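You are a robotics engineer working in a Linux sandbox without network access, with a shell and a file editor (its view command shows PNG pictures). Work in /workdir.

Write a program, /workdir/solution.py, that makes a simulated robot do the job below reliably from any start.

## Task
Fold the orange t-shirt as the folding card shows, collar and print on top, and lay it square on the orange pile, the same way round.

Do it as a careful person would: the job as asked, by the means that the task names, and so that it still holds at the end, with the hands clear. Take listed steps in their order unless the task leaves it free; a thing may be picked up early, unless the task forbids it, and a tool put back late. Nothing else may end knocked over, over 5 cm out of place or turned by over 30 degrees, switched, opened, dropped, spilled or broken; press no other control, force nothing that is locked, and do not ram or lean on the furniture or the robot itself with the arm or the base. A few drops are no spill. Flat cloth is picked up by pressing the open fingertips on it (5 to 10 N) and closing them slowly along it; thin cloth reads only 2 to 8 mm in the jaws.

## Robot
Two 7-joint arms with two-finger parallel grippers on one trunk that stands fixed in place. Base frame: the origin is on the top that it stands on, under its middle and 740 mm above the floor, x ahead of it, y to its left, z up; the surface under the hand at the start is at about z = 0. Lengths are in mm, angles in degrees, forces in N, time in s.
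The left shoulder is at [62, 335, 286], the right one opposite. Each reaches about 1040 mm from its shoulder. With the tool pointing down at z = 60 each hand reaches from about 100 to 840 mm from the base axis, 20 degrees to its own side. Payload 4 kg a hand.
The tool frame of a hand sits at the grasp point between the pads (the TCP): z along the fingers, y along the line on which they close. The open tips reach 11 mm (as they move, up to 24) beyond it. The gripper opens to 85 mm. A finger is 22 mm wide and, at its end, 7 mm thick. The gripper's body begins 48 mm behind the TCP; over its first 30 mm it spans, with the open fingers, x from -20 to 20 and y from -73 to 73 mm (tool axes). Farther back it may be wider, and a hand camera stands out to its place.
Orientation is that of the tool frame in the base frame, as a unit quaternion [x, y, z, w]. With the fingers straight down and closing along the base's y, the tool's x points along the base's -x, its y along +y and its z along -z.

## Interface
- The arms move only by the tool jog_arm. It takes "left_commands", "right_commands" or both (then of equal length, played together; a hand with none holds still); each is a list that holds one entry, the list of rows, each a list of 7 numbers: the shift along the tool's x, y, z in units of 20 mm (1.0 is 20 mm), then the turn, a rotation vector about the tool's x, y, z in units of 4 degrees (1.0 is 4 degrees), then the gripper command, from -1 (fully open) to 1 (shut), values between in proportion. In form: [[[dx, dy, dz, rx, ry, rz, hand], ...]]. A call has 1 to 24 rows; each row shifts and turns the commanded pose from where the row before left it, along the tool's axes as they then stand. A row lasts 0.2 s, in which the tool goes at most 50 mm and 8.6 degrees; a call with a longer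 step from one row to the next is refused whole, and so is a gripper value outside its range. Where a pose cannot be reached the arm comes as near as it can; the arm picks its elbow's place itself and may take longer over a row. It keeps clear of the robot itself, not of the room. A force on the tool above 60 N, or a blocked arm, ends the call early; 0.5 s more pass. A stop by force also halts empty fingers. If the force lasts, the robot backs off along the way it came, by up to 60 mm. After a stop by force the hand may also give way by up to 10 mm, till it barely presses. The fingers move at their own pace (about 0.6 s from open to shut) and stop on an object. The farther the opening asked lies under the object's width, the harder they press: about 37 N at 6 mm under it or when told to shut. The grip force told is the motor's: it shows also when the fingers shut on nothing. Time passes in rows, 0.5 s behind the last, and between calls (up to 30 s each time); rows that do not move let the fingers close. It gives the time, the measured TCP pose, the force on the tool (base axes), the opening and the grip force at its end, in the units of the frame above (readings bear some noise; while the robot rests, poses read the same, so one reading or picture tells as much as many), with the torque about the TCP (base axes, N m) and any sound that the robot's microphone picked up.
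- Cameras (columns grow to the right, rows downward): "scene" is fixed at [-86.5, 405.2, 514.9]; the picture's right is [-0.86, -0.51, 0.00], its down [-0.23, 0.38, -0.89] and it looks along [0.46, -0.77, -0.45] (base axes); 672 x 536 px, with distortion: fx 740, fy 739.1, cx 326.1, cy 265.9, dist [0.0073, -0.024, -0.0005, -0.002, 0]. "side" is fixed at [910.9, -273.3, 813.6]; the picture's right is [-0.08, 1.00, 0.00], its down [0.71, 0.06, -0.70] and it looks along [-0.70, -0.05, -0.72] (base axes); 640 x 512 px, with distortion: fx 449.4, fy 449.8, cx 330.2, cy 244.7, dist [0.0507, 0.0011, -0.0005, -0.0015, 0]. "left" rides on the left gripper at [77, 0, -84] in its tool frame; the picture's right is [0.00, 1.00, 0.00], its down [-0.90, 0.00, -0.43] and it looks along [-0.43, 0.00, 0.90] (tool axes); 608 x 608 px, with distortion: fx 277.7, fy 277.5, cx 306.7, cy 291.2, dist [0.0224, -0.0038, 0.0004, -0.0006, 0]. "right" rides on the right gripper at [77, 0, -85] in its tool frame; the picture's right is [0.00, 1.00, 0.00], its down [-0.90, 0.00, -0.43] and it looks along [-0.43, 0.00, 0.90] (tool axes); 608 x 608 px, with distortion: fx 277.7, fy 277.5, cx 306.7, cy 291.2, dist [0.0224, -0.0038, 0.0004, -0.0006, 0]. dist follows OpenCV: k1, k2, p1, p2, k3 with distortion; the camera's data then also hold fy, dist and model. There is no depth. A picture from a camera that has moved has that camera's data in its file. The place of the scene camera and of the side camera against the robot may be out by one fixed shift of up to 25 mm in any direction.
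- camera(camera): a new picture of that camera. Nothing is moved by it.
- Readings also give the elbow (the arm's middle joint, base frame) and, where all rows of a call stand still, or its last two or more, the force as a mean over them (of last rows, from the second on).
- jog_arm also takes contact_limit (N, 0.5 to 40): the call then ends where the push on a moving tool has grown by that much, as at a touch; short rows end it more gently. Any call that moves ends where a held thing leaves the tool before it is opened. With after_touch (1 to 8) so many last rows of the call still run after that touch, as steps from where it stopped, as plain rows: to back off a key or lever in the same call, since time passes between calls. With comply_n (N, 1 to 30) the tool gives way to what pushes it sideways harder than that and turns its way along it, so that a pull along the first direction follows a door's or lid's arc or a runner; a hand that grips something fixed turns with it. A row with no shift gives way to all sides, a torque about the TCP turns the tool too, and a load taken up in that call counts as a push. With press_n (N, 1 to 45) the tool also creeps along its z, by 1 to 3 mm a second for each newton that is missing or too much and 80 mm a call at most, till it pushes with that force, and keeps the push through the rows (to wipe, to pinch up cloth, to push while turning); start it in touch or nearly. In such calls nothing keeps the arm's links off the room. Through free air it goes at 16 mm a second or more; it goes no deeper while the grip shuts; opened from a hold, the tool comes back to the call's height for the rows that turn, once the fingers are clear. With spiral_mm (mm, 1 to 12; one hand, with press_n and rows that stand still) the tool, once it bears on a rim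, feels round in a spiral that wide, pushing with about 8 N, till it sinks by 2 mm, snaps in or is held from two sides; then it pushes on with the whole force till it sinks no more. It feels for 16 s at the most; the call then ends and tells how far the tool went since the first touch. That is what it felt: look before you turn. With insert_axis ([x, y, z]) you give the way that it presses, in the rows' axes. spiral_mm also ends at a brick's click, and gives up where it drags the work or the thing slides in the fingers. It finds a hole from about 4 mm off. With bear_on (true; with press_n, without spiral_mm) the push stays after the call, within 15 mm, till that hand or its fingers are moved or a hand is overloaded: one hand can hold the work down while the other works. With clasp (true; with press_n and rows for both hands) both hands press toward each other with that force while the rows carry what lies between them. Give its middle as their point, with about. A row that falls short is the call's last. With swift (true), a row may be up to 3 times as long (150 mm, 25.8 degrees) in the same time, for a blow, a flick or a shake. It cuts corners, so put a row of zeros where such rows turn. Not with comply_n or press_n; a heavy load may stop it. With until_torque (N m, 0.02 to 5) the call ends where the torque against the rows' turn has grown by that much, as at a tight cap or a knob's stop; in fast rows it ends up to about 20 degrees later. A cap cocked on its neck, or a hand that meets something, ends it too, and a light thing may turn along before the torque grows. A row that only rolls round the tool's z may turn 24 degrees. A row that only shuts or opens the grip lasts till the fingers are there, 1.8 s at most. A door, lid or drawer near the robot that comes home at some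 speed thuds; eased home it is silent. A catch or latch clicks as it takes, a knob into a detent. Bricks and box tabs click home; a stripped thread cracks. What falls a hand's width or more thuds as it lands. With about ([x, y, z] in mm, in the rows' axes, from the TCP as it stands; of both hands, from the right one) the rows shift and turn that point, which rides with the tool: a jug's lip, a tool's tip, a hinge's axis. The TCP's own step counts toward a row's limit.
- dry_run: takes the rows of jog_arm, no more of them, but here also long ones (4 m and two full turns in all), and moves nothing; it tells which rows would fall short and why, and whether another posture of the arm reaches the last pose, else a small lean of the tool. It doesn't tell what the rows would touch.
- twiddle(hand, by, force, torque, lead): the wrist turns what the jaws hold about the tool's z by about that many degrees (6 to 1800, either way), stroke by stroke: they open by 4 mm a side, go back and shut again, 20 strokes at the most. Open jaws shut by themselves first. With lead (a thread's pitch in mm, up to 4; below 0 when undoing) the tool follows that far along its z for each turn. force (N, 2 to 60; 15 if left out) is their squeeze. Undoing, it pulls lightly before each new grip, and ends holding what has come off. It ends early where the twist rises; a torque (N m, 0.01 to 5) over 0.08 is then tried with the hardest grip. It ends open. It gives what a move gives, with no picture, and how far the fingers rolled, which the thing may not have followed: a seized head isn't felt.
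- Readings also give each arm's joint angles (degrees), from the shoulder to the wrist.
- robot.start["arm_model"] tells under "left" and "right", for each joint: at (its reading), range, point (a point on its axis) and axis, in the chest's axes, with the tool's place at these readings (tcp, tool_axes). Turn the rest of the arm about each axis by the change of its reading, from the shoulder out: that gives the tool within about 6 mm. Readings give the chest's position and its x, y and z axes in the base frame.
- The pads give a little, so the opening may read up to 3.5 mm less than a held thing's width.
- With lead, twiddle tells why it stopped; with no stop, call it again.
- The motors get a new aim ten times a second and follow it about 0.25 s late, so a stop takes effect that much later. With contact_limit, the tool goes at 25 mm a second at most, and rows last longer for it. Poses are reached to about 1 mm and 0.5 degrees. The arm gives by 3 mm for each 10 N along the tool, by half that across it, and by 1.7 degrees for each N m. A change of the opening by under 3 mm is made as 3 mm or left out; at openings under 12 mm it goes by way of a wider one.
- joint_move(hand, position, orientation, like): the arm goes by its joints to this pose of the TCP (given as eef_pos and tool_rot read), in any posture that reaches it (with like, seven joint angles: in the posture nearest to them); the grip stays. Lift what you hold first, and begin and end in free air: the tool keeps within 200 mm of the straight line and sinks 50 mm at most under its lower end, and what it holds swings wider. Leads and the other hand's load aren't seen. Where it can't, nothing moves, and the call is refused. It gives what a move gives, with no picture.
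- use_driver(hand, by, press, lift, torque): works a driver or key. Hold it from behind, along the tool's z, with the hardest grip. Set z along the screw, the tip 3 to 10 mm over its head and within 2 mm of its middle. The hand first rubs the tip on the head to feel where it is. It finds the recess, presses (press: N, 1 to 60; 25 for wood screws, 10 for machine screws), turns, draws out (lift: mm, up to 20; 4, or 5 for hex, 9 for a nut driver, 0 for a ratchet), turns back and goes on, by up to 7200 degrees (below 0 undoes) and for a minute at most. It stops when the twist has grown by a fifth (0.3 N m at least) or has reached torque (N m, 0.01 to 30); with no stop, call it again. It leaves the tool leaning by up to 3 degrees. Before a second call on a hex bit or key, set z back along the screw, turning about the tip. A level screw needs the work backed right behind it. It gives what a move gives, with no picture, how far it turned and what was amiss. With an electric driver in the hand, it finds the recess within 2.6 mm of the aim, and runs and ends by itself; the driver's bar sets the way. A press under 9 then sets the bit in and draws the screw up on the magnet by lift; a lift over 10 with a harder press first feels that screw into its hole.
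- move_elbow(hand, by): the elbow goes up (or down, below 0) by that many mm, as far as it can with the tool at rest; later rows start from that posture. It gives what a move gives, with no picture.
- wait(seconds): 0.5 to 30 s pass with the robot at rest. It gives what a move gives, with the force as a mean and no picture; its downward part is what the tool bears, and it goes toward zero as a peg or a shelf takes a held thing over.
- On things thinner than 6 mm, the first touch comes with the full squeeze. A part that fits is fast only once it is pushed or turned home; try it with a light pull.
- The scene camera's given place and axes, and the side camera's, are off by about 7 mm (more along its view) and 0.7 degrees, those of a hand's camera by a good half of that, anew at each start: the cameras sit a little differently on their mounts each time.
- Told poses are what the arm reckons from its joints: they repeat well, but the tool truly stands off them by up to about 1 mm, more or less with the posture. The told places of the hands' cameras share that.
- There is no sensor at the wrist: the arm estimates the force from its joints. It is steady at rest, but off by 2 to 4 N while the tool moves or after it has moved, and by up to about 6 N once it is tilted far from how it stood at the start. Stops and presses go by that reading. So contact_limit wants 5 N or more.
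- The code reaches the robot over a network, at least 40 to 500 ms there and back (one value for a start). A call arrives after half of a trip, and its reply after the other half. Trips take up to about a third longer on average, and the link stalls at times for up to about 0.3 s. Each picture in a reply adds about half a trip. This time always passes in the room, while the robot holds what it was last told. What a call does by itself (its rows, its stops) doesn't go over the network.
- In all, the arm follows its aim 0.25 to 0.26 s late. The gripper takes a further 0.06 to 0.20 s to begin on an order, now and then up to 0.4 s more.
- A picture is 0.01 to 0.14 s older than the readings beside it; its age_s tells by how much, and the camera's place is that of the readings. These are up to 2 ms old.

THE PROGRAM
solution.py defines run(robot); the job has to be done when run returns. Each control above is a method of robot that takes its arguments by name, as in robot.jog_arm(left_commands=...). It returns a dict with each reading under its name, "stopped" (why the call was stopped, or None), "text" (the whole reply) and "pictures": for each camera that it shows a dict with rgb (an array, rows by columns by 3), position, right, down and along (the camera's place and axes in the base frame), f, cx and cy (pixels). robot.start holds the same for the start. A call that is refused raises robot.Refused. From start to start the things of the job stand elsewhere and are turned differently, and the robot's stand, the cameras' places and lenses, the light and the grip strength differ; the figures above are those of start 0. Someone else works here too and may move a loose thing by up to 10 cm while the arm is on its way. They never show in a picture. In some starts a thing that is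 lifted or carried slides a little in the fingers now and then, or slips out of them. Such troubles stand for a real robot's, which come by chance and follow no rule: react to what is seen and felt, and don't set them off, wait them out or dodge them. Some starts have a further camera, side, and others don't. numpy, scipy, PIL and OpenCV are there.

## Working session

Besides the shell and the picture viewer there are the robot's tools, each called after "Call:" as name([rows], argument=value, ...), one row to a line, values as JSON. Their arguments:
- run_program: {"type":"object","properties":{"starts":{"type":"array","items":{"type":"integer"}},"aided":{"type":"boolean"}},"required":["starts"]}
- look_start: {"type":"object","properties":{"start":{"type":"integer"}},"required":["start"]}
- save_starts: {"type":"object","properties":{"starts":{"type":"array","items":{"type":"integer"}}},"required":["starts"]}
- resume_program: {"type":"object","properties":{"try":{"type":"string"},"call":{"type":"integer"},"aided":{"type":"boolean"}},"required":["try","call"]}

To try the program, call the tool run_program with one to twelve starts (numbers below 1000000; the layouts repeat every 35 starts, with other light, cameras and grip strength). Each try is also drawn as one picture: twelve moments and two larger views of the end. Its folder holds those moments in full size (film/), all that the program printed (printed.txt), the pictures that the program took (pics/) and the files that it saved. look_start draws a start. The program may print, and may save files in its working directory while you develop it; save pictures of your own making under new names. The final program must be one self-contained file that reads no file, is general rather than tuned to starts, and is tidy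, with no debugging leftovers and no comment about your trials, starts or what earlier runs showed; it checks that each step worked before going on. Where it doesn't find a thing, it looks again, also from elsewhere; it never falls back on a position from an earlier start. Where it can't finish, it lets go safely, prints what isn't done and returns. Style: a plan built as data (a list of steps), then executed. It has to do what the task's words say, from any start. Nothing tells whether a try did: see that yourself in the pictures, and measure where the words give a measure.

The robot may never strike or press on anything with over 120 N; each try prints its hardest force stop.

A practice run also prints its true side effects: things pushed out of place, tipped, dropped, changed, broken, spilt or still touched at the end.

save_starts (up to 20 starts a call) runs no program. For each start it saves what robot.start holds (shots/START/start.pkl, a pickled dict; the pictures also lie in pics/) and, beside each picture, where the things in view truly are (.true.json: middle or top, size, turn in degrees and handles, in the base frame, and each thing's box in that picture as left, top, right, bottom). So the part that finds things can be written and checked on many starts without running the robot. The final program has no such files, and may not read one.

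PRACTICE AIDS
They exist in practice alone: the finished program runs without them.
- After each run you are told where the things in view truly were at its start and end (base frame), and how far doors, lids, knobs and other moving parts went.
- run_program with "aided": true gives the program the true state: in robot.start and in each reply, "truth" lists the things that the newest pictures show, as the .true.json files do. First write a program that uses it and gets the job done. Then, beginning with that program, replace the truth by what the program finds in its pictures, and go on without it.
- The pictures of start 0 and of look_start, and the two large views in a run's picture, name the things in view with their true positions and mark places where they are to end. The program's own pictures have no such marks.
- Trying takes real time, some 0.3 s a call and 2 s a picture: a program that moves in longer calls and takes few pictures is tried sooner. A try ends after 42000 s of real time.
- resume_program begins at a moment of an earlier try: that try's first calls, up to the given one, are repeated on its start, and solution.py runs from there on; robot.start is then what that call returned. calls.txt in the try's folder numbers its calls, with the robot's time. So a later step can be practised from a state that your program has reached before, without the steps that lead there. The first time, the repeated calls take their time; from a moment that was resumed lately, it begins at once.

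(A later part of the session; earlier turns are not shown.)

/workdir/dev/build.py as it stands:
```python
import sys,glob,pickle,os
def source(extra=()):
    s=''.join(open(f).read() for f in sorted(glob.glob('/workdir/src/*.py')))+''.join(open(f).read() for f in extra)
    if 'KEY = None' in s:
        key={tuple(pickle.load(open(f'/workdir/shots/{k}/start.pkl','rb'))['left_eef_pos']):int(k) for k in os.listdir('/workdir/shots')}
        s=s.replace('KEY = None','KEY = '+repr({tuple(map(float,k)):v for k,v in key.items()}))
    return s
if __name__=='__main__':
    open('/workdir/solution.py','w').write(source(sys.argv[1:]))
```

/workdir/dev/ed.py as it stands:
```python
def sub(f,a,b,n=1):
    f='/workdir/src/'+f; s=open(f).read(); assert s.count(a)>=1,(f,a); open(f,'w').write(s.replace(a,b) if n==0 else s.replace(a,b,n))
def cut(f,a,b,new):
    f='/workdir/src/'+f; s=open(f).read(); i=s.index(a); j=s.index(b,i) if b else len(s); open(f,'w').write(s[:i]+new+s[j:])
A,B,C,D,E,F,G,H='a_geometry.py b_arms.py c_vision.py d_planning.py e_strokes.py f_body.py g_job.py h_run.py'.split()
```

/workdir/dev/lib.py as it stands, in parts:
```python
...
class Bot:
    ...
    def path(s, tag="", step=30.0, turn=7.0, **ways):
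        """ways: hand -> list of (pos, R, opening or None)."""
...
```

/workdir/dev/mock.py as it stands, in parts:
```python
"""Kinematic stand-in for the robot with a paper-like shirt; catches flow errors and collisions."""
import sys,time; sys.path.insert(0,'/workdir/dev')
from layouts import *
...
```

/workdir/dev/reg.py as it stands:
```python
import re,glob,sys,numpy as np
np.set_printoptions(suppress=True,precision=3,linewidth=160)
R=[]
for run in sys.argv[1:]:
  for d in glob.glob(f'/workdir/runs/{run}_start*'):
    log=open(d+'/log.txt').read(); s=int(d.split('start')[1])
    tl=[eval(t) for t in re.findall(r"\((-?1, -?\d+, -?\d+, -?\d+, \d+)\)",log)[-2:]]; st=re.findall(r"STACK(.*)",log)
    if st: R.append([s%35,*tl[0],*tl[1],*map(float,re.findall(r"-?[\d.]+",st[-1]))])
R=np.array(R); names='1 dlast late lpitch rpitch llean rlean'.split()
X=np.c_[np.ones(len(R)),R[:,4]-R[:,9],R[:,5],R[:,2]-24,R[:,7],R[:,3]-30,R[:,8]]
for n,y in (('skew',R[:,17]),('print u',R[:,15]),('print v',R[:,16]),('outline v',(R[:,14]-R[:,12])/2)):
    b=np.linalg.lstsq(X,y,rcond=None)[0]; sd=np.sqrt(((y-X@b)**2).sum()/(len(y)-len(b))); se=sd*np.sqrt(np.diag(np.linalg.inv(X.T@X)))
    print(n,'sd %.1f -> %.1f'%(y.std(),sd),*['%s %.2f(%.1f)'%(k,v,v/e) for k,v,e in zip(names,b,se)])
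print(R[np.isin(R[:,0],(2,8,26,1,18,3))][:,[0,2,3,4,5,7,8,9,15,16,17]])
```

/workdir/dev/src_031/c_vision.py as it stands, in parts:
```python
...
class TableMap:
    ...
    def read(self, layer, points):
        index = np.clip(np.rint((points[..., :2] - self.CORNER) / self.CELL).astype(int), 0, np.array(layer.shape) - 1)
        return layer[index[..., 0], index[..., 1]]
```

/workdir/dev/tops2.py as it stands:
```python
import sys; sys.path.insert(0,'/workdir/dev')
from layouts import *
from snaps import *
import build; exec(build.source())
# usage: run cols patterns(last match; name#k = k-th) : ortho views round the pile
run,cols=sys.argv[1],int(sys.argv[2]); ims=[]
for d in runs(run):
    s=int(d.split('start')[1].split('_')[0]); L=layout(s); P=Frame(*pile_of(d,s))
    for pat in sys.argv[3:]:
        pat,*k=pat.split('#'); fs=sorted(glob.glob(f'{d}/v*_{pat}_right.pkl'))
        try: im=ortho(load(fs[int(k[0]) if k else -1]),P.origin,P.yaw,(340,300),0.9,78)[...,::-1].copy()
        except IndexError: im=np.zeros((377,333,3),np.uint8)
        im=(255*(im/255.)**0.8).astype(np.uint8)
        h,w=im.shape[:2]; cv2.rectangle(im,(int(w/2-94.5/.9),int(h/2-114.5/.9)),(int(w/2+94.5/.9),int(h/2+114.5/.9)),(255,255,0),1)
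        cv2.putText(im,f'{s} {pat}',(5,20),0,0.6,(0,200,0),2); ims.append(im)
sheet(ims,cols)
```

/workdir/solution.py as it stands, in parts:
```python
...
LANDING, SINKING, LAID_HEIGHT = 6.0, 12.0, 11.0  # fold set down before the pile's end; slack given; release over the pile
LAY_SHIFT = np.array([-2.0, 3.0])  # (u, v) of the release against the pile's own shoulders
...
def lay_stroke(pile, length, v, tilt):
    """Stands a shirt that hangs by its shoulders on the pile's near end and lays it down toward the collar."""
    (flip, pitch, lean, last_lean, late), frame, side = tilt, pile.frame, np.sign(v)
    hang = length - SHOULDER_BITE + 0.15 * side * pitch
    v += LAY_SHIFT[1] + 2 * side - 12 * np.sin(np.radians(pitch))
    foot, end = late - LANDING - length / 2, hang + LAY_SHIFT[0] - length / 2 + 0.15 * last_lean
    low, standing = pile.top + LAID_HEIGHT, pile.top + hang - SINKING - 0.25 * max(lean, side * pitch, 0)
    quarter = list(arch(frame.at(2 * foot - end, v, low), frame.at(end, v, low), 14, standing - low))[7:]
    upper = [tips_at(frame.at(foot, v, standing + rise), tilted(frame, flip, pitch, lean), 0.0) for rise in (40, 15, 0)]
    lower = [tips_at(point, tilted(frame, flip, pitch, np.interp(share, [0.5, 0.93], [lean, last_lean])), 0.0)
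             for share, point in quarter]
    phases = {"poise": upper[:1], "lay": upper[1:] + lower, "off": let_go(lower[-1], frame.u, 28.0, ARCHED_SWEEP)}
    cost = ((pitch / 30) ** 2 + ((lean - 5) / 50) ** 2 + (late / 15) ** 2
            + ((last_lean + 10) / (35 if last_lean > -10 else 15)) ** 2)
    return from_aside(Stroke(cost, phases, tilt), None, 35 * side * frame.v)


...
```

Call:
run_program(starts=[211,212,213,217,224,228,232,236,237,238,239,241], aided=true)

```text
start 211: the program ran to its end; ended at 288 s after 116 calls; force stops 0; side effects: none; picture: runs/032_start211/film.png
truly, at the start (base frame, mm): orange t-shirt middle [384.0, 25.0, 2.0], its own corners (two of the hem, then the upper outer ends) [[170.0, -164.0, 2.0], [137.0, 168.0, 2.0], [474.0, 287.0, 3.0], [523.0, -215.0, 3.0]], the middle of its top edge [586.0, 44.0, 2.0], 100% lying open; folded orange t-shirt middle [357.0, -449.0, 52.0], turned -118.0 degrees; folded orange t-shirt middle [362.0, -443.0, 31.0], turned -117.0 degrees; folded orange t-shirt middle [354.0, -446.0, 10.0], turned -119.0 degrees; folding card middle [642.0, -534.0, 133.0], turned -88.0 degrees
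truly, at the end (base frame, mm): orange t-shirt middle [345.0, -448.0, 74.0], its own corners (two of the hem, then the upper outer ends) [[449.0, -448.0, 72.0], [413.0, -508.0, 72.0], [393.0, -414.0, 79.0], [345.0, -507.0, 76.0]], the middle of its top edge [446.0, -487.0, 66.0], 26% lying open; folded orange t-shirt middle [357.0, -449.0, 52.0], turned -118.0 degrees; folded orange t-shirt middle [362.0, -443.0, 31.0], turned -117.0 degrees; folded orange t-shirt middle [354.0, -446.0, 10.0], turned -119.0 degrees
The shirt lies folded on its pile.

start 212: the program ran to its end; ended at 315 s after 129 calls; force stops 0; side effects: none; picture: runs/032_start212/film.png
truly, at the start (base frame, mm): orange t-shirt middle [364.0, -50.0, 2.0], its own corners (two of the hem, then the upper outer ends) [[112.0, -183.0, 2.0], [157.0, 146.0, 2.0], [512.0, 184.0, 3.0], [444.0, -316.0, 3.0]], the middle of its top edge [565.0, -77.0, 2.0], 100% lying open; folding card middle [554.0, -590.0, 133.0], turned -93.0 degrees; folded orange t-shirt middle [160.0, -528.0, 52.0], turned -97.0 degrees; folded orange t-shirt middle [166.0, -529.0, 31.0], turned -96.0 degrees; folded orange t-shirt middle [160.0, -536.0, 10.0], turned -99.0 degrees
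truly, at the end (base frame, mm): orange t-shirt middle [147.0, -525.0, 73.0], its own corners (two of the hem, then the upper outer ends) [[240.0, -502.0, 71.0], [242.0, -564.0, 76.0], [175.0, -472.0, 73.0], [172.0, -574.0, 76.0]], the middle of its top edge [253.0, -540.0, 69.0], 27% lying open; folded orange t-shirt middle [160.0, -528.0, 52.0], turned -97.0 degrees; folded orange t-shirt middle [166.0, -529.0, 31.0], turned -96.0 degrees; folded orange t-shirt middle [160.0, -536.0, 10.0], turned -99.0 degrees
The shirt lies folded on its pile.

start 213: the program ran to its end; ended at 302 s after 125 calls; force stops 0; side effects: none; picture: runs/032_start213/film.png
truly, at the start (base frame, mm): orange t-shirt middle [339.0, 25.0, 2.0], its own corners (two of the hem, then the upper outer ends) [[262.0, -250.0, 2.0], [54.0, 10.0, 2.0], [271.0, 293.0, 3.0], [586.0, -101.0, 3.0]], the middle of its top edge [498.0, 151.0, 2.0], 100% lying open; folded orange t-shirt middle [528.0, -450.0, 52.0], turned -73.0 degrees; folded orange t-shirt middle [527.0, -442.0, 31.0], turned -72.0 degrees; folded orange t-shirt middle [524.0, -450.0, 10.0], turned -74.0 degrees; folding card middle [866.0, -286.0, 133.0], turned -40.0 degrees
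truly, at the end (base frame, mm): orange t-shirt middle [517.0, -450.0, 76.0], its own corners (two of the hem, then the upper outer ends) [[594.0, -384.0, 72.0], [593.0, -458.0, 70.0], [540.0, -392.0, 76.0], [561.0, -486.0, 78.0]], the middle of its top edge [617.0, -411.0, 66.0], 26% lying open; folded orange t-shirt middle [528.0, -450.0, 52.0], turned -73.0 degrees; tissue carton middle [184.0, 495.0, 40.0], turned -50.0 degrees; folded orange t-shirt middle [527.0, -442.0, 31.0], turned -72.0 degrees; folded orange t-shirt middle [524.0, -450.0, 10.0], turned -74.0 degrees
The shirt lies folded on its pile.

start 217: the program ran to its end; ended at 299 s after 124 calls; force stops 0; side effects: none; picture: runs/032_start217/film.png
truly, at the start (base frame, mm): orange t-shirt middle [294.0, 18.0, 2.0], its own corners (two of the hem, then the upper outer ends) [[328.0, -266.0, 2.0], [36.0, -105.0, 2.0], [128.0, 240.0, 3.0], [570.0, -3.0, 3.0]], the middle of its top edge [391.0, 195.0, 2.0], 100% lying open; folded orange t-shirt middle [532.0, -405.0, 52.0], turned -41.0 degrees; folded orange t-shirt middle [531.0, -393.0, 31.0], turned -40.0 degrees; folded orange t-shirt middle [533.0, -402.0, 10.0], turned -42.0 degrees; folding card middle [819.0, -191.0, 133.0], turned -43.0 degrees
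truly, at the end (base frame, mm): orange t-shirt middle [530.0, -409.0, 74.0], its own corners (two of the hem, then the upper outer ends) [[567.0, -308.0, 78.0], [587.0, -354.0, 77.0], [509.0, -359.0, 73.0], [590.0, -422.0, 76.0]], the middle of its top edge [599.0, -328.0, 71.0], 26% lying open; folded orange t-shirt middle [532.0, -405.0, 52.0], turned -41.0 degrees; tissue carton middle [184.0, 495.0, 40.0], turned -50.0 degrees; folded orange t-shirt middle [531.0, -393.0, 31.0], turned -40.0 degrees; folded orange t-shirt middle [533.0, -402.0, 10.0], turned -42.0 degrees
The shirt lies folded on its pile.

start 224: the program ran to its end; ended at 303 s after 126 calls; force stops 0; side effects: none; picture: runs/032_start224/film.png
truly, at the start (base frame, mm): orange t-shirt middle [348.0, -7.0, 2.0], its own corners (two of the hem, then the upper outer ends) [[294.0, -287.0, 2.0], [65.0, -45.0, 2.0], [259.0, 255.0, 3.0], [605.0, -112.0, 3.0]], the middle of its top edge [496.0, 132.0, 2.0], 100% lying open; folded orange t-shirt middle [440.0, -351.0, 52.0], turned -54.0 degrees; folded orange t-shirt middle [445.0, -349.0, 31.0], turned -53.0 degrees; folded orange t-shirt middle [445.0, -358.0, 10.0], turned -56.0 degrees; folding card middle [827.0, -222.0, 133.0], turned -53.0 degrees
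truly, at the end (base frame, mm): orange t-shirt middle [434.0, -358.0, 75.0], its own corners (two of the hem, then the upper outer ends) [[484.0, -266.0, 72.0], [523.0, -326.0, 71.0], [417.0, -306.0, 81.0], [488.0, -370.0, 79.0]], the middle of its top edge [512.0, -289.0, 70.0], 27% lying open; folded orange t-shirt middle [440.0, -351.0, 52.0], turned -54.0 degrees; tissue carton middle [184.0, 495.0, 40.0], turned -50.0 degrees; folded orange t-shirt middle [445.0, -349.0, 31.0], turned -53.0 degrees; folded orange t-shirt middle [445.0, -358.0, 10.0], turned -56.0 degrees
The shirt lies folded on its pile.

start 228: the program ran to its end; ended at 269 s after 116 calls; force stops 0; side effects: none; picture: runs/032_start228/film.png
truly, at the start (base frame, mm): orange t-shirt middle [460.0, -86.0, 2.0], its own corners (two of the hem, then the upper outer ends) [[260.0, -290.0, 2.0], [204.0, 39.0, 2.0], [530.0, 182.0, 3.0], [616.0, -315.0, 3.0]], the middle of its top edge [660.0, -52.0, 2.0], 100% lying open; folded orange t-shirt middle [277.0, -466.0, 52.0], turned -116.0 degrees; folded orange t-shirt middle [282.0, -461.0, 31.0], turned -115.0 degrees; folded orange t-shirt middle [274.0, -463.0, 10.0], turned -117.0 degrees; folding card middle [653.0, -601.0, 133.0], turned -91.0 degrees; tissue carton middle [680.0, 370.0, 40.0], turned -95.0 degrees
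truly, at the end (base frame, mm): orange t-shirt middle [276.0, -458.0, 76.0], its own corners (two of the hem, then the upper outer ends) [[380.0, -463.0, 73.0], [347.0, -533.0, 73.0], [312.0, -425.0, 76.0], [278.0, -516.0, 77.0]], the middle of its top edge [378.0, -501.0, 71.0], 25% lying open; folded orange t-shirt middle [277.0, -466.0, 52.0], turned -116.0 degrees; folded orange t-shirt middle [282.0, -461.0, 31.0], turned -115.0 degrees; folded orange t-shirt middle [274.0, -463.0, 10.0], turned -117.0 degrees
The shirt lies folded on its pile.

start 232: the program ran to its end; ended at 360 s after 130 calls; force stops 0; side effects: none; picture: runs/032_start232/film.png
truly, at the start (base frame, mm): orange t-shirt middle [349.0, 75.0, 2.0], its own corners (two of the hem, then the upper outer ends) [[97.0, -58.0, 2.0], [143.0, 272.0, 2.0], [497.0, 309.0, 3.0], [428.0, -190.0, 3.0]], the middle of its top edge [550.0, 47.0, 2.0], 100% lying open; folded orange t-shirt middle [264.0, -324.0, 52.0], turned -70.0 degrees; folded orange t-shirt middle [267.0, -319.0, 31.0], turned -69.0 degrees; folded orange t-shirt middle [265.0, -324.0, 10.0], turned -72.0 degrees; tissue carton middle [680.0, 520.0, 40.0], turned -95.0 degrees; folding card middle [599.0, -470.0, 133.0], turned -91.0 degrees
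truly, at the end (base frame, mm): orange t-shirt middle [245.0, -330.0, 73.0], its own corners (two of the hem, then the upper outer ends) [[318.0, -253.0, 72.0], [340.0, -321.0, 72.0], [273.0, -275.0, 71.0], [278.0, -374.0, 78.0]], the middle of its top edge [340.0, -275.0, 67.0], 28% lying open; folded orange t-shirt middle [264.0, -324.0, 52.0], turned -70.0 degrees; folded orange t-shirt middle [267.0, -319.0, 31.0], turned -69.0 degrees; folded orange t-shirt middle [265.0, -324.0, 10.0], turned -72.0 degrees; folding card middle [599.0, -470.0, 133.0], turned -91.0 degrees
The shirt lies folded on its pile.

start 236: the program ran to its end; ended at 359 s after 129 calls; force stops 0; side effects: none; picture: runs/032_start236/film.png
truly, at the start (base frame, mm): orange t-shirt middle [333.0, -84.0, 2.0], its own corners (two of the hem, then the upper outer ends) [[80.0, -215.0, 2.0], [128.0, 114.0, 2.0], [483.0, 149.0, 3.0], [410.0, -350.0, 3.0]], the middle of its top edge [534.0, -113.0, 2.0], 100% lying open; folding card middle [589.0, -565.0, 133.0], turned -94.0 degrees; tissue carton middle [630.0, 370.0, 40.0], turned -95.0 degrees; folded orange t-shirt middle [157.0, -519.0, 52.0], turned -71.0 degrees; folded orange t-shirt middle [161.0, -514.0, 31.0], turned -70.0 degrees
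truly, at the end (base frame, mm): orange t-shirt middle [152.0, -525.0, 74.0], its own corners (two of the hem, then the upper outer ends) [[219.0, -454.0, 72.0], [253.0, -518.0, 71.0], [162.0, -466.0, 72.0], [192.0, -563.0, 77.0]], the middle of its top edge [245.0, -479.0, 67.0], 27% lying open; folded orange t-shirt middle [157.0, -519.0, 52.0], turned -71.0 degrees; folded orange t-shirt middle [161.0, -514.0, 31.0], turned -70.0 degrees; folded orange t-shirt middle [158.0, -520.0, 10.0], turned -72.0 degrees
The shirt lies folded on its pile.

start 237: the program ran to its end; ended at 321 s after 133 calls; force stops 0; side effects: none; picture: runs/032_start237/film.png
truly, at the start (base frame, mm): orange t-shirt middle [339.0, 21.0, 2.0], its own corners (two of the hem, then the upper outer ends) [[306.0, -262.0, 2.0], [60.0, -38.0, 2.0], [230.0, 276.0, 3.0], [602.0, -64.0, 3.0]], the middle of its top edge [475.0, 171.0, 2.0], 100% lying open; folded orange t-shirt middle [450.0, -359.0, 52.0], turned -11.0 degrees; folded orange t-shirt middle [448.0, -357.0, 31.0], turned -10.0 degrees; folded orange t-shirt middle [454.0, -363.0, 10.0], turned -13.0 degrees
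truly, at the end (base frame, mm): orange t-shirt middle [444.0, -379.0, 73.0], its own corners (two of the hem, then the upper outer ends) [[421.0, -283.0, 74.0], [501.0, -292.0, 72.0], [391.0, -364.0, 75.0], [491.0, -379.0, 75.0]], the middle of its top edge [465.0, -268.0, 68.0], 29% lying open; folded orange t-shirt middle [450.0, -359.0, 52.0], turned -12.0 degrees; tissue carton middle [184.0, 495.0, 40.0], turned -50.0 degrees; folded orange t-shirt middle [448.0, -357.0, 31.0], turned -10.0 degrees; folded orange t-shirt middle [454.0, -363.0, 10.0], turned -13.0 degrees
The shirt lies folded on its pile.

start 238: the program ran to its end; ended at 293 s after 122 calls; force stops 0; side effects: none; picture: runs/032_start238/film.png
truly, at the start (base frame, mm): orange t-shirt middle [319.0, -7.0, 2.0], its own corners (two of the hem, then the upper outer ends) [[336.0, -292.0, 2.0], [54.0, -114.0, 2.0], [167.0, 224.0, 3.0], [593.0, -45.0, 3.0]], the middle of its top edge [427.0, 164.0, 2.0], 100% lying open; folded orange t-shirt middle [544.0, -382.0, 52.0], turned -64.0 degrees; folded orange t-shirt middle [547.0, -378.0, 31.0], turned -63.0 degrees; folded orange t-shirt middle [543.0, -384.0, 10.0], turned -65.0 degrees; folding card middle [856.0, -283.0, 133.0], turned -48.0 degrees
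truly, at the end (base frame, mm): orange t-shirt middle [534.0, -385.0, 76.0], its own corners (two of the hem, then the upper outer ends) [[613.0, -324.0, 75.0], [617.0, -371.0, 73.0], [547.0, -324.0, 72.0], [581.0, -421.0, 76.0]], the middle of its top edge [621.0, -335.0, 79.0], 25% lying open; folded orange t-shirt middle [544.0, -382.0, 52.0], turned -64.0 degrees; tissue carton middle [184.0, 495.0, 40.0], turned -50.0 degrees; folded orange t-shirt middle [547.0, -378.0, 31.0], turned -63.0 degrees; folded orange t-shirt middle [543.0, -384.0, 10.0], turned -65.0 degrees
The shirt lies folded on its pile.

start 239: the program ran to its end; ended at 353 s after 127 calls; force stops 0; side effects: none; picture: runs/032_start239/film.png
truly, at the start (base frame, mm): orange t-shirt middle [294.0, -39.0, 2.0], its own corners (two of the hem, then the upper outer ends) [[304.0, -324.0, 2.0], [27.0, -139.0, 2.0], [148.0, 196.0, 3.0], [568.0, -84.0, 3.0]], the middle of its top edge [407.0, 129.0, 2.0], 100% lying open; folded orange t-shirt middle [490.0, -461.0, 52.0], turned -39.0 degrees; folded orange t-shirt middle [487.0, -449.0, 31.0], turned -38.0 degrees; folded orange t-shirt middle [490.0, -458.0, 10.0], turned -40.0 degrees; folding card middle [886.0, -248.0, 133.0], turned -46.0 degrees
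truly, at the end (base frame, mm): orange t-shirt middle [483.0, -461.0, 73.0], its own corners (two of the hem, then the upper outer ends) [[524.0, -354.0, 73.0], [560.0, -419.0, 76.0], [471.0, -408.0, 73.0], [538.0, -482.0, 77.0]], the middle of its top edge [543.0, -376.0, 79.0], 26% lying open; folded orange t-shirt middle [490.0, -461.0, 52.0], turned -39.0 degrees; tissue carton middle [184.0, 495.0, 40.0], turned -50.0 degrees; folded orange t-shirt middle [487.0, -449.0, 31.0], turned -38.0 degrees; folded orange t-shirt middle [490.0, -458.0, 10.0], turned -40.0 degrees
The shirt lies folded on its pile.

start 241: the program ran to its end; ended at 303 s after 123 calls; force stops 0; side effects: none; picture: runs/032_start241/film.png
truly, at the start (base frame, mm): orange t-shirt middle [342.0, 104.0, 2.0], its own corners (two of the hem, then the upper outer ends) [[88.0, -25.0, 2.0], [139.0, 304.0, 2.0], [494.0, 336.0, 3.0], [417.0, -163.0, 3.0]], the middle of its top edge [542.0, 73.0, 2.0], 100% lying open; tissue carton middle [630.0, 520.0, 40.0], turned -95.0 degrees; folding card middle [577.0, -466.0, 133.0], turned -92.0 degrees
truly, at the end (base frame, mm): orange t-shirt middle [268.0, -404.0, 73.0], its own corners (two of the hem, then the upper outer ends) [[363.0, -375.0, 71.0], [362.0, -445.0, 72.0], [310.0, -360.0, 74.0], [285.0, -460.0, 82.0]], the middle of its top edge [373.0, -427.0, 71.0], 26% lying open; folded orange t-shirt middle [277.0, -407.0, 52.0], turned -99.0 degrees; folded orange t-shirt middle [282.0, -409.0, 31.0], turned -98.0 degrees; folded orange t-shirt middle [276.0, -415.0, 10.0], turned -101.0 degrees; folding card middle [577.0, -466.0, 133.0], turned -92.0 degrees
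The shirt lies folded on its pile.
```

```bash
cd /workdir; export OMP_NUM_THREADS=1; python3 dev/res.py 032 end | sed 's/contra.*STACK/ST/; s/necks \[[0-9]*\]//' | cut -c1-150; python3 dev/tops2.py 032 6 check_stack
```

```text
211 pk [240,186] top 34.0 ['-1,24,-15,-25,0', '1,15,0,-10,0'] ST [0. 5.] [-4.  1.] [-2. -4.] 2.1 1.29
    tops [96]  mid [-11,-5] corn [[-102,-100],[-96,81],[90,-86],[86,92]] hem [81,77] neck [96,8]
212 pk [239,192] top 32.0 ['1,36,75,10,24', '1,0,15,-10,0'] ST [1. 2.] [-6.  4.] [-5. -1.] -1.3 1.33
    tops [94]  mid [-13,1] corn [[-101,-96],[-112,91],[92,-90],[83,95]] hem [76,86] neck [94,-1]
213 pk [241,190] top 31.0 ['-1,36,-15,-10,0', '-1,0,0,-10,0'] ST [ 1. -1.] [-5.  7.] [-2.  7.] 1.4 1.31
    tops [100]  mid [-11,3] corn [[-106,-84],[-80,94],[90,-82],[84,99]] hem [82,60] neck [97,11]
217 pk [238,188] top 33.0 ['1,36,30,-10,0', '1,0,0,-10,0'] ST [-5.  3.] [ 2. -4.] [ 3. -6.] 1.0 1.26
    tops [98]  mid [-4,-1] corn [[-92,-96],[-99,88],[100,-76],[94,91]] hem [96,75] neck [102,0]
224 pk [237,192] top 32.0 ['1,24,0,-10,0', '1,0,15,-10,0'] ST [-3.  7.] [-1. 10.] [-1. -2.] 5.0 1.39
    tops [96]  mid [-9,-2] corn [[-95,-99],[-99,82],[98,-84],[81,99]] hem [86,82] neck [95,8]
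228 pk [242,194] top 31.0 ['-1,36,0,-10,0', '1,-15,15,-10,0'] ST [-7. -3.] [4. 2.] [ 9. 11.] 0.8 1.18
    tops [100]  mid [-4,7] corn [[-100,-80],[-82,95],[94,-80],[89,101]] hem [91,92] neck [106,13]
232 pk [239,192] top 33.0 ['-1,0,75,10,12', '1,-15,15,-10,0'] ST [11.  8.] [-5.  7.] [-7.  3.] 7.4 1.36
    tops [92]  mid [-20,1] corn [[-106,-101],[-123,84],[92,-80],[71,103]] hem [75,72] neck [88,20]
236 pk [236,190] top 37.0 ['1,12,75,30,36', '1,0,0,-10,0'] ST [-6. 12.] [3. 3.] [-2. -3.] 7.6 1.39
    tops [97]  mid [-7,-4] corn [[-93,-104],[-102,72],[100,-85],[80,98]] hem [80,91] neck [96,9]
237 pk [235,200] top 38.0 ['1,0,45,10,0', '1,0,0,-10,0'] ST [ 6. 10.] [-8.  6.] [-6. -1.] 0.1 1.40
    tops [91]  mid [-21,2] corn [[-112,-97],[-121,91],[86,-86],[79,102]] hem [68,76] neck [92,4]
238 pk [238,182] top 33.0 ['-1,36,0,-10,0', '1,0,15,-10,0'] ST [ 0. -3.] [-3.  2.] [-1.  9.] 0.9 1.28
    tops [99]  mid [-10,2] corn [[-106,-83],[-97,87],[87,-85],[84,96]] hem [87,70] neck [90,8]
239 pk [236,189] top 34.0 ['1,36,30,-10,0', '1,0,0,-10,0'] ST [-5.  1.] [ 2. 11.] [7. 7.] -2.7 1.25
    tops [95]  mid [-4,5] corn [[-105,-79],[-83,106],[91,-85],[105,96]] hem [105,77] neck [99,12]
241 pk [238,193] top 35.0 ['-1,24,30,-10,0', '-1,-15,15,-10,0'] ST [-1.  1.] [-0.  3.] [-0. -4.] 1.2 1.31
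    tops [94]  mid [-9,2] corn [[-100,-94],[-101,94],[95,-86],[84,98]] hem [80,90] neck [98,-5]
```

View /workdir/view/a.png

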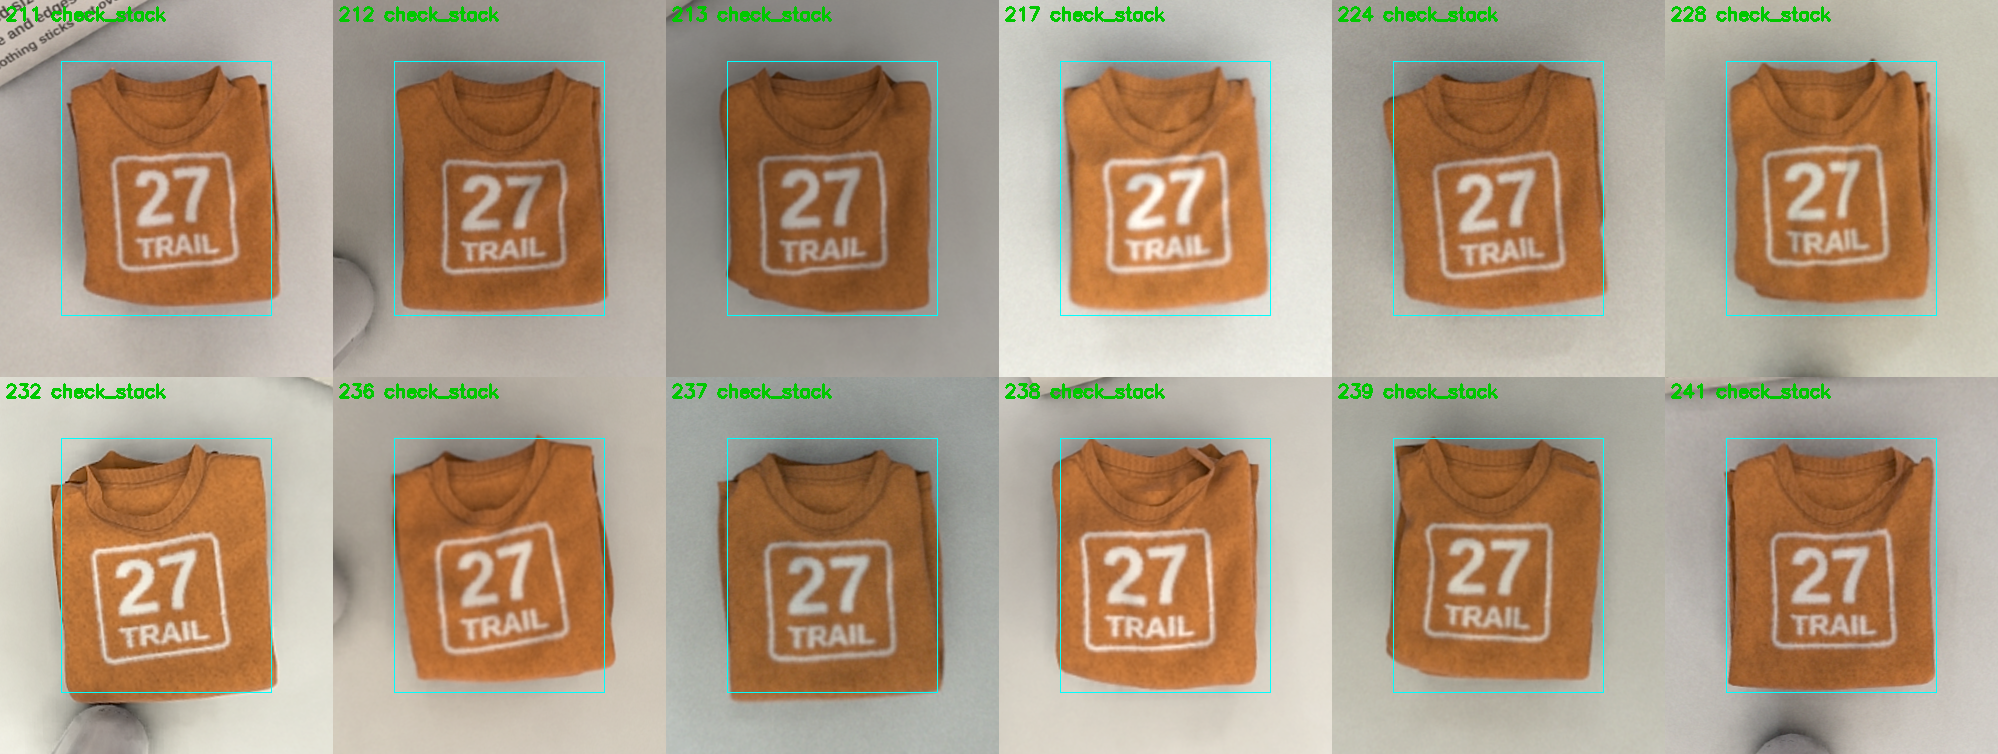

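```bash
cd /workdir; python3 - <<'EOF'
import sys; sys.argv=['x','025','026','027','032']
s=open('dev/reg.py').read(); exec(s[:s.index("X=np.c_")])
m=R[:,2]<=12; print(R[m][np.argsort(R[m,3])][:,[0,2,3,4,5,8,9,15,17]])
for n,y in (('skew',R[:,17]),('u',R[:,15])):
  for names,X in (('1 dlast pitch',np.c_[np.ones(len(R)),R[:,4]-R[:,9],R[:,2]]),('1 max(lean-pitch,0)',np.c_[np.ones(len(R)),np.maximum(R[:,3]-R[:,2],0)-np.maximum(R[:,8]+R[:,7],0)])):
    b=np.linalg.lstsq(X,y,rcond=None)[0]; sd=np.sqrt(((y-X@b)**2).sum()/(len(y)-len(b))); se=sd*np.sqrt(np.diag(np.linalg.inv(X.T@X))); print(n,names,b,b/se,'%.1f -> %.1f'%(y.std(),sd))
EOF
```

```text
[[ 13.    0.    0.  -10.    0.   30.   10.    3.   -0.6]
 [ 24.   12.    0.  -10.    0.   15.   10.   -9.   -4.8]
 [ 15.    0.   15.  -10.    0.   30.   10.   -5.    0. ]
 [ 19.   12.   30.  -10.    0.    0.  -10.   -4.   -2.5]
 [ 27.    0.   45.   10.    0.    0.  -10.   -8.    3.2]
 [ 21.   12.   45.   10.    0.    0.  -10.  -14.    4.1]
 [ 27.    0.   45.   10.    0.    0.  -10.   -6.    0.1]
 [ 14.   12.   45.  -10.    0.   15.  -10.   -1.    3.7]
 [ 22.    0.   60.  -10.   12.   15.  -10.    3.    7.3]
 [ 26.   12.   75.   30.   36.    0.  -10.  -14.    1.6]
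 [ 22.    0.   75.   10.   12.   15.  -10.   -7.    7.4]
 [ 26.   12.   75.   30.   36.    0.  -10.   -2.    7.6]]
skew 1 dlast pitch [ 2.775  0.08  -0.103] [ 2.916  2.631 -2.952] 3.3 -> 2.9
skew 1 max(lean-pitch,0) [-0.224  0.074] [-0.483  4.149] 3.3 -> 2.9
u 1 dlast pitch [-5.441 -0.084  0.18 ] [-3.16  -1.531  2.858] 5.7 -> 5.3
u 1 max(lean-pitch,0) [-0.498 -0.082] [-0.56  -2.389] 5.7 -> 5.5
```

```bash
cd /workdir; export OMP_NUM_THREADS=1; cat > /tmp/e.py <<'EOF'
import sys; sys.path.insert(0,'/workdir/dev')
from ed import *
sub(E,'''    """Stands a shirt that hangs by its shoulders on the pile's near end and lays it down toward the collar."""
''','''    """Stands a shirt that hangs by its shoulders on the pile's near end and lays it down toward the collar.

    Tilted jaws hold the cloth a little off their tips; the terms in pitch and lean allow for that, in mm a degree.
    """
''')
sub(E,'''    foot, end = late - LANDING - length / 2, hang + LAY_SHIFT[0] - length / 2 + 0.15 * last_lean
''','''    fold = 0.17 * max(lean - side * pitch, 0) - length / 2
    foot, end = fold + late - LANDING, fold + hang + LAY_SHIFT[0] + 0.15 * last_lean
''')
EOF
python3 /tmp/e.py; python3 dev/build.py; md5sum solution.py; cd /tmp/w; python3 /workdir/dev/mock.py 26 22 27 2 8 10 | grep -v "^Not done\|^Could not check" | cut -c1-200
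```

```text
1da209b36dca855b5c838a569d79bf7d  solution.py
26 fold2; fold2; slide r 99 -10; fold2; slide r 100 -152; laid [0. 2.] {'arms': (15, 'jog'), 'card': (51, 'jog'), 'mast': (28, 'jog'), 'slack': (7, 'joint')} t 215 cloth 44 moves 45 pics 33 cpu 34
22 fold2; fold2; slide r 81 20; fold2; slide r 102 178; laid [1. 8.] {'arms': (12, 'jog'), 'card': (97, 'jog'), 'mast': (24, 'jog'), 'slack': (7, 'joint')} t 214 cloth 44 moves 40 pics 33 cpu 38
27 fold2; slide r 122 -10; fold2; fold2; slide r 57 132; laid [0. 7.] {'arms': (12, 'jog'), 'card': (15, 'jog'), 'mast': (38, 'jog'), 'slack': (7, 'joint')} t 206 cloth 43 moves 45 pics 33 cpu 39
2 fold2; fold2; fold2; slide r 40 -162; slide r 26 10; laid [6. 3.] {'arms': (15, 'jog'), 'card': (54, 'jog'), 'mast': (25, 'jog'), 'slack': (2, 'jog')} t 251 cloth 45 moves 48 pics 36 cpu 37
8 fold2; fold2; fold2; slide r 0 -158; laid [3. 4.] {'arms': (13, 'jog'), 'card': (67, 'jog'), 'mast': (38, 'jog'), 'slack': (3, 'jog')} t 211 cloth 41 moves 43 pics 31 cpu 27
10 fold2; slide r 89 0; fold2; fold2; slide r 57 123; laid [-2.  2.] {'arms': (-3, 'joint'), 'card': (30, 'joint'), 'mast': (46, 'jog'), 'slack': (6, 'joint')} t 213 cloth 44 moves 47 pics 33 cpu 36
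```

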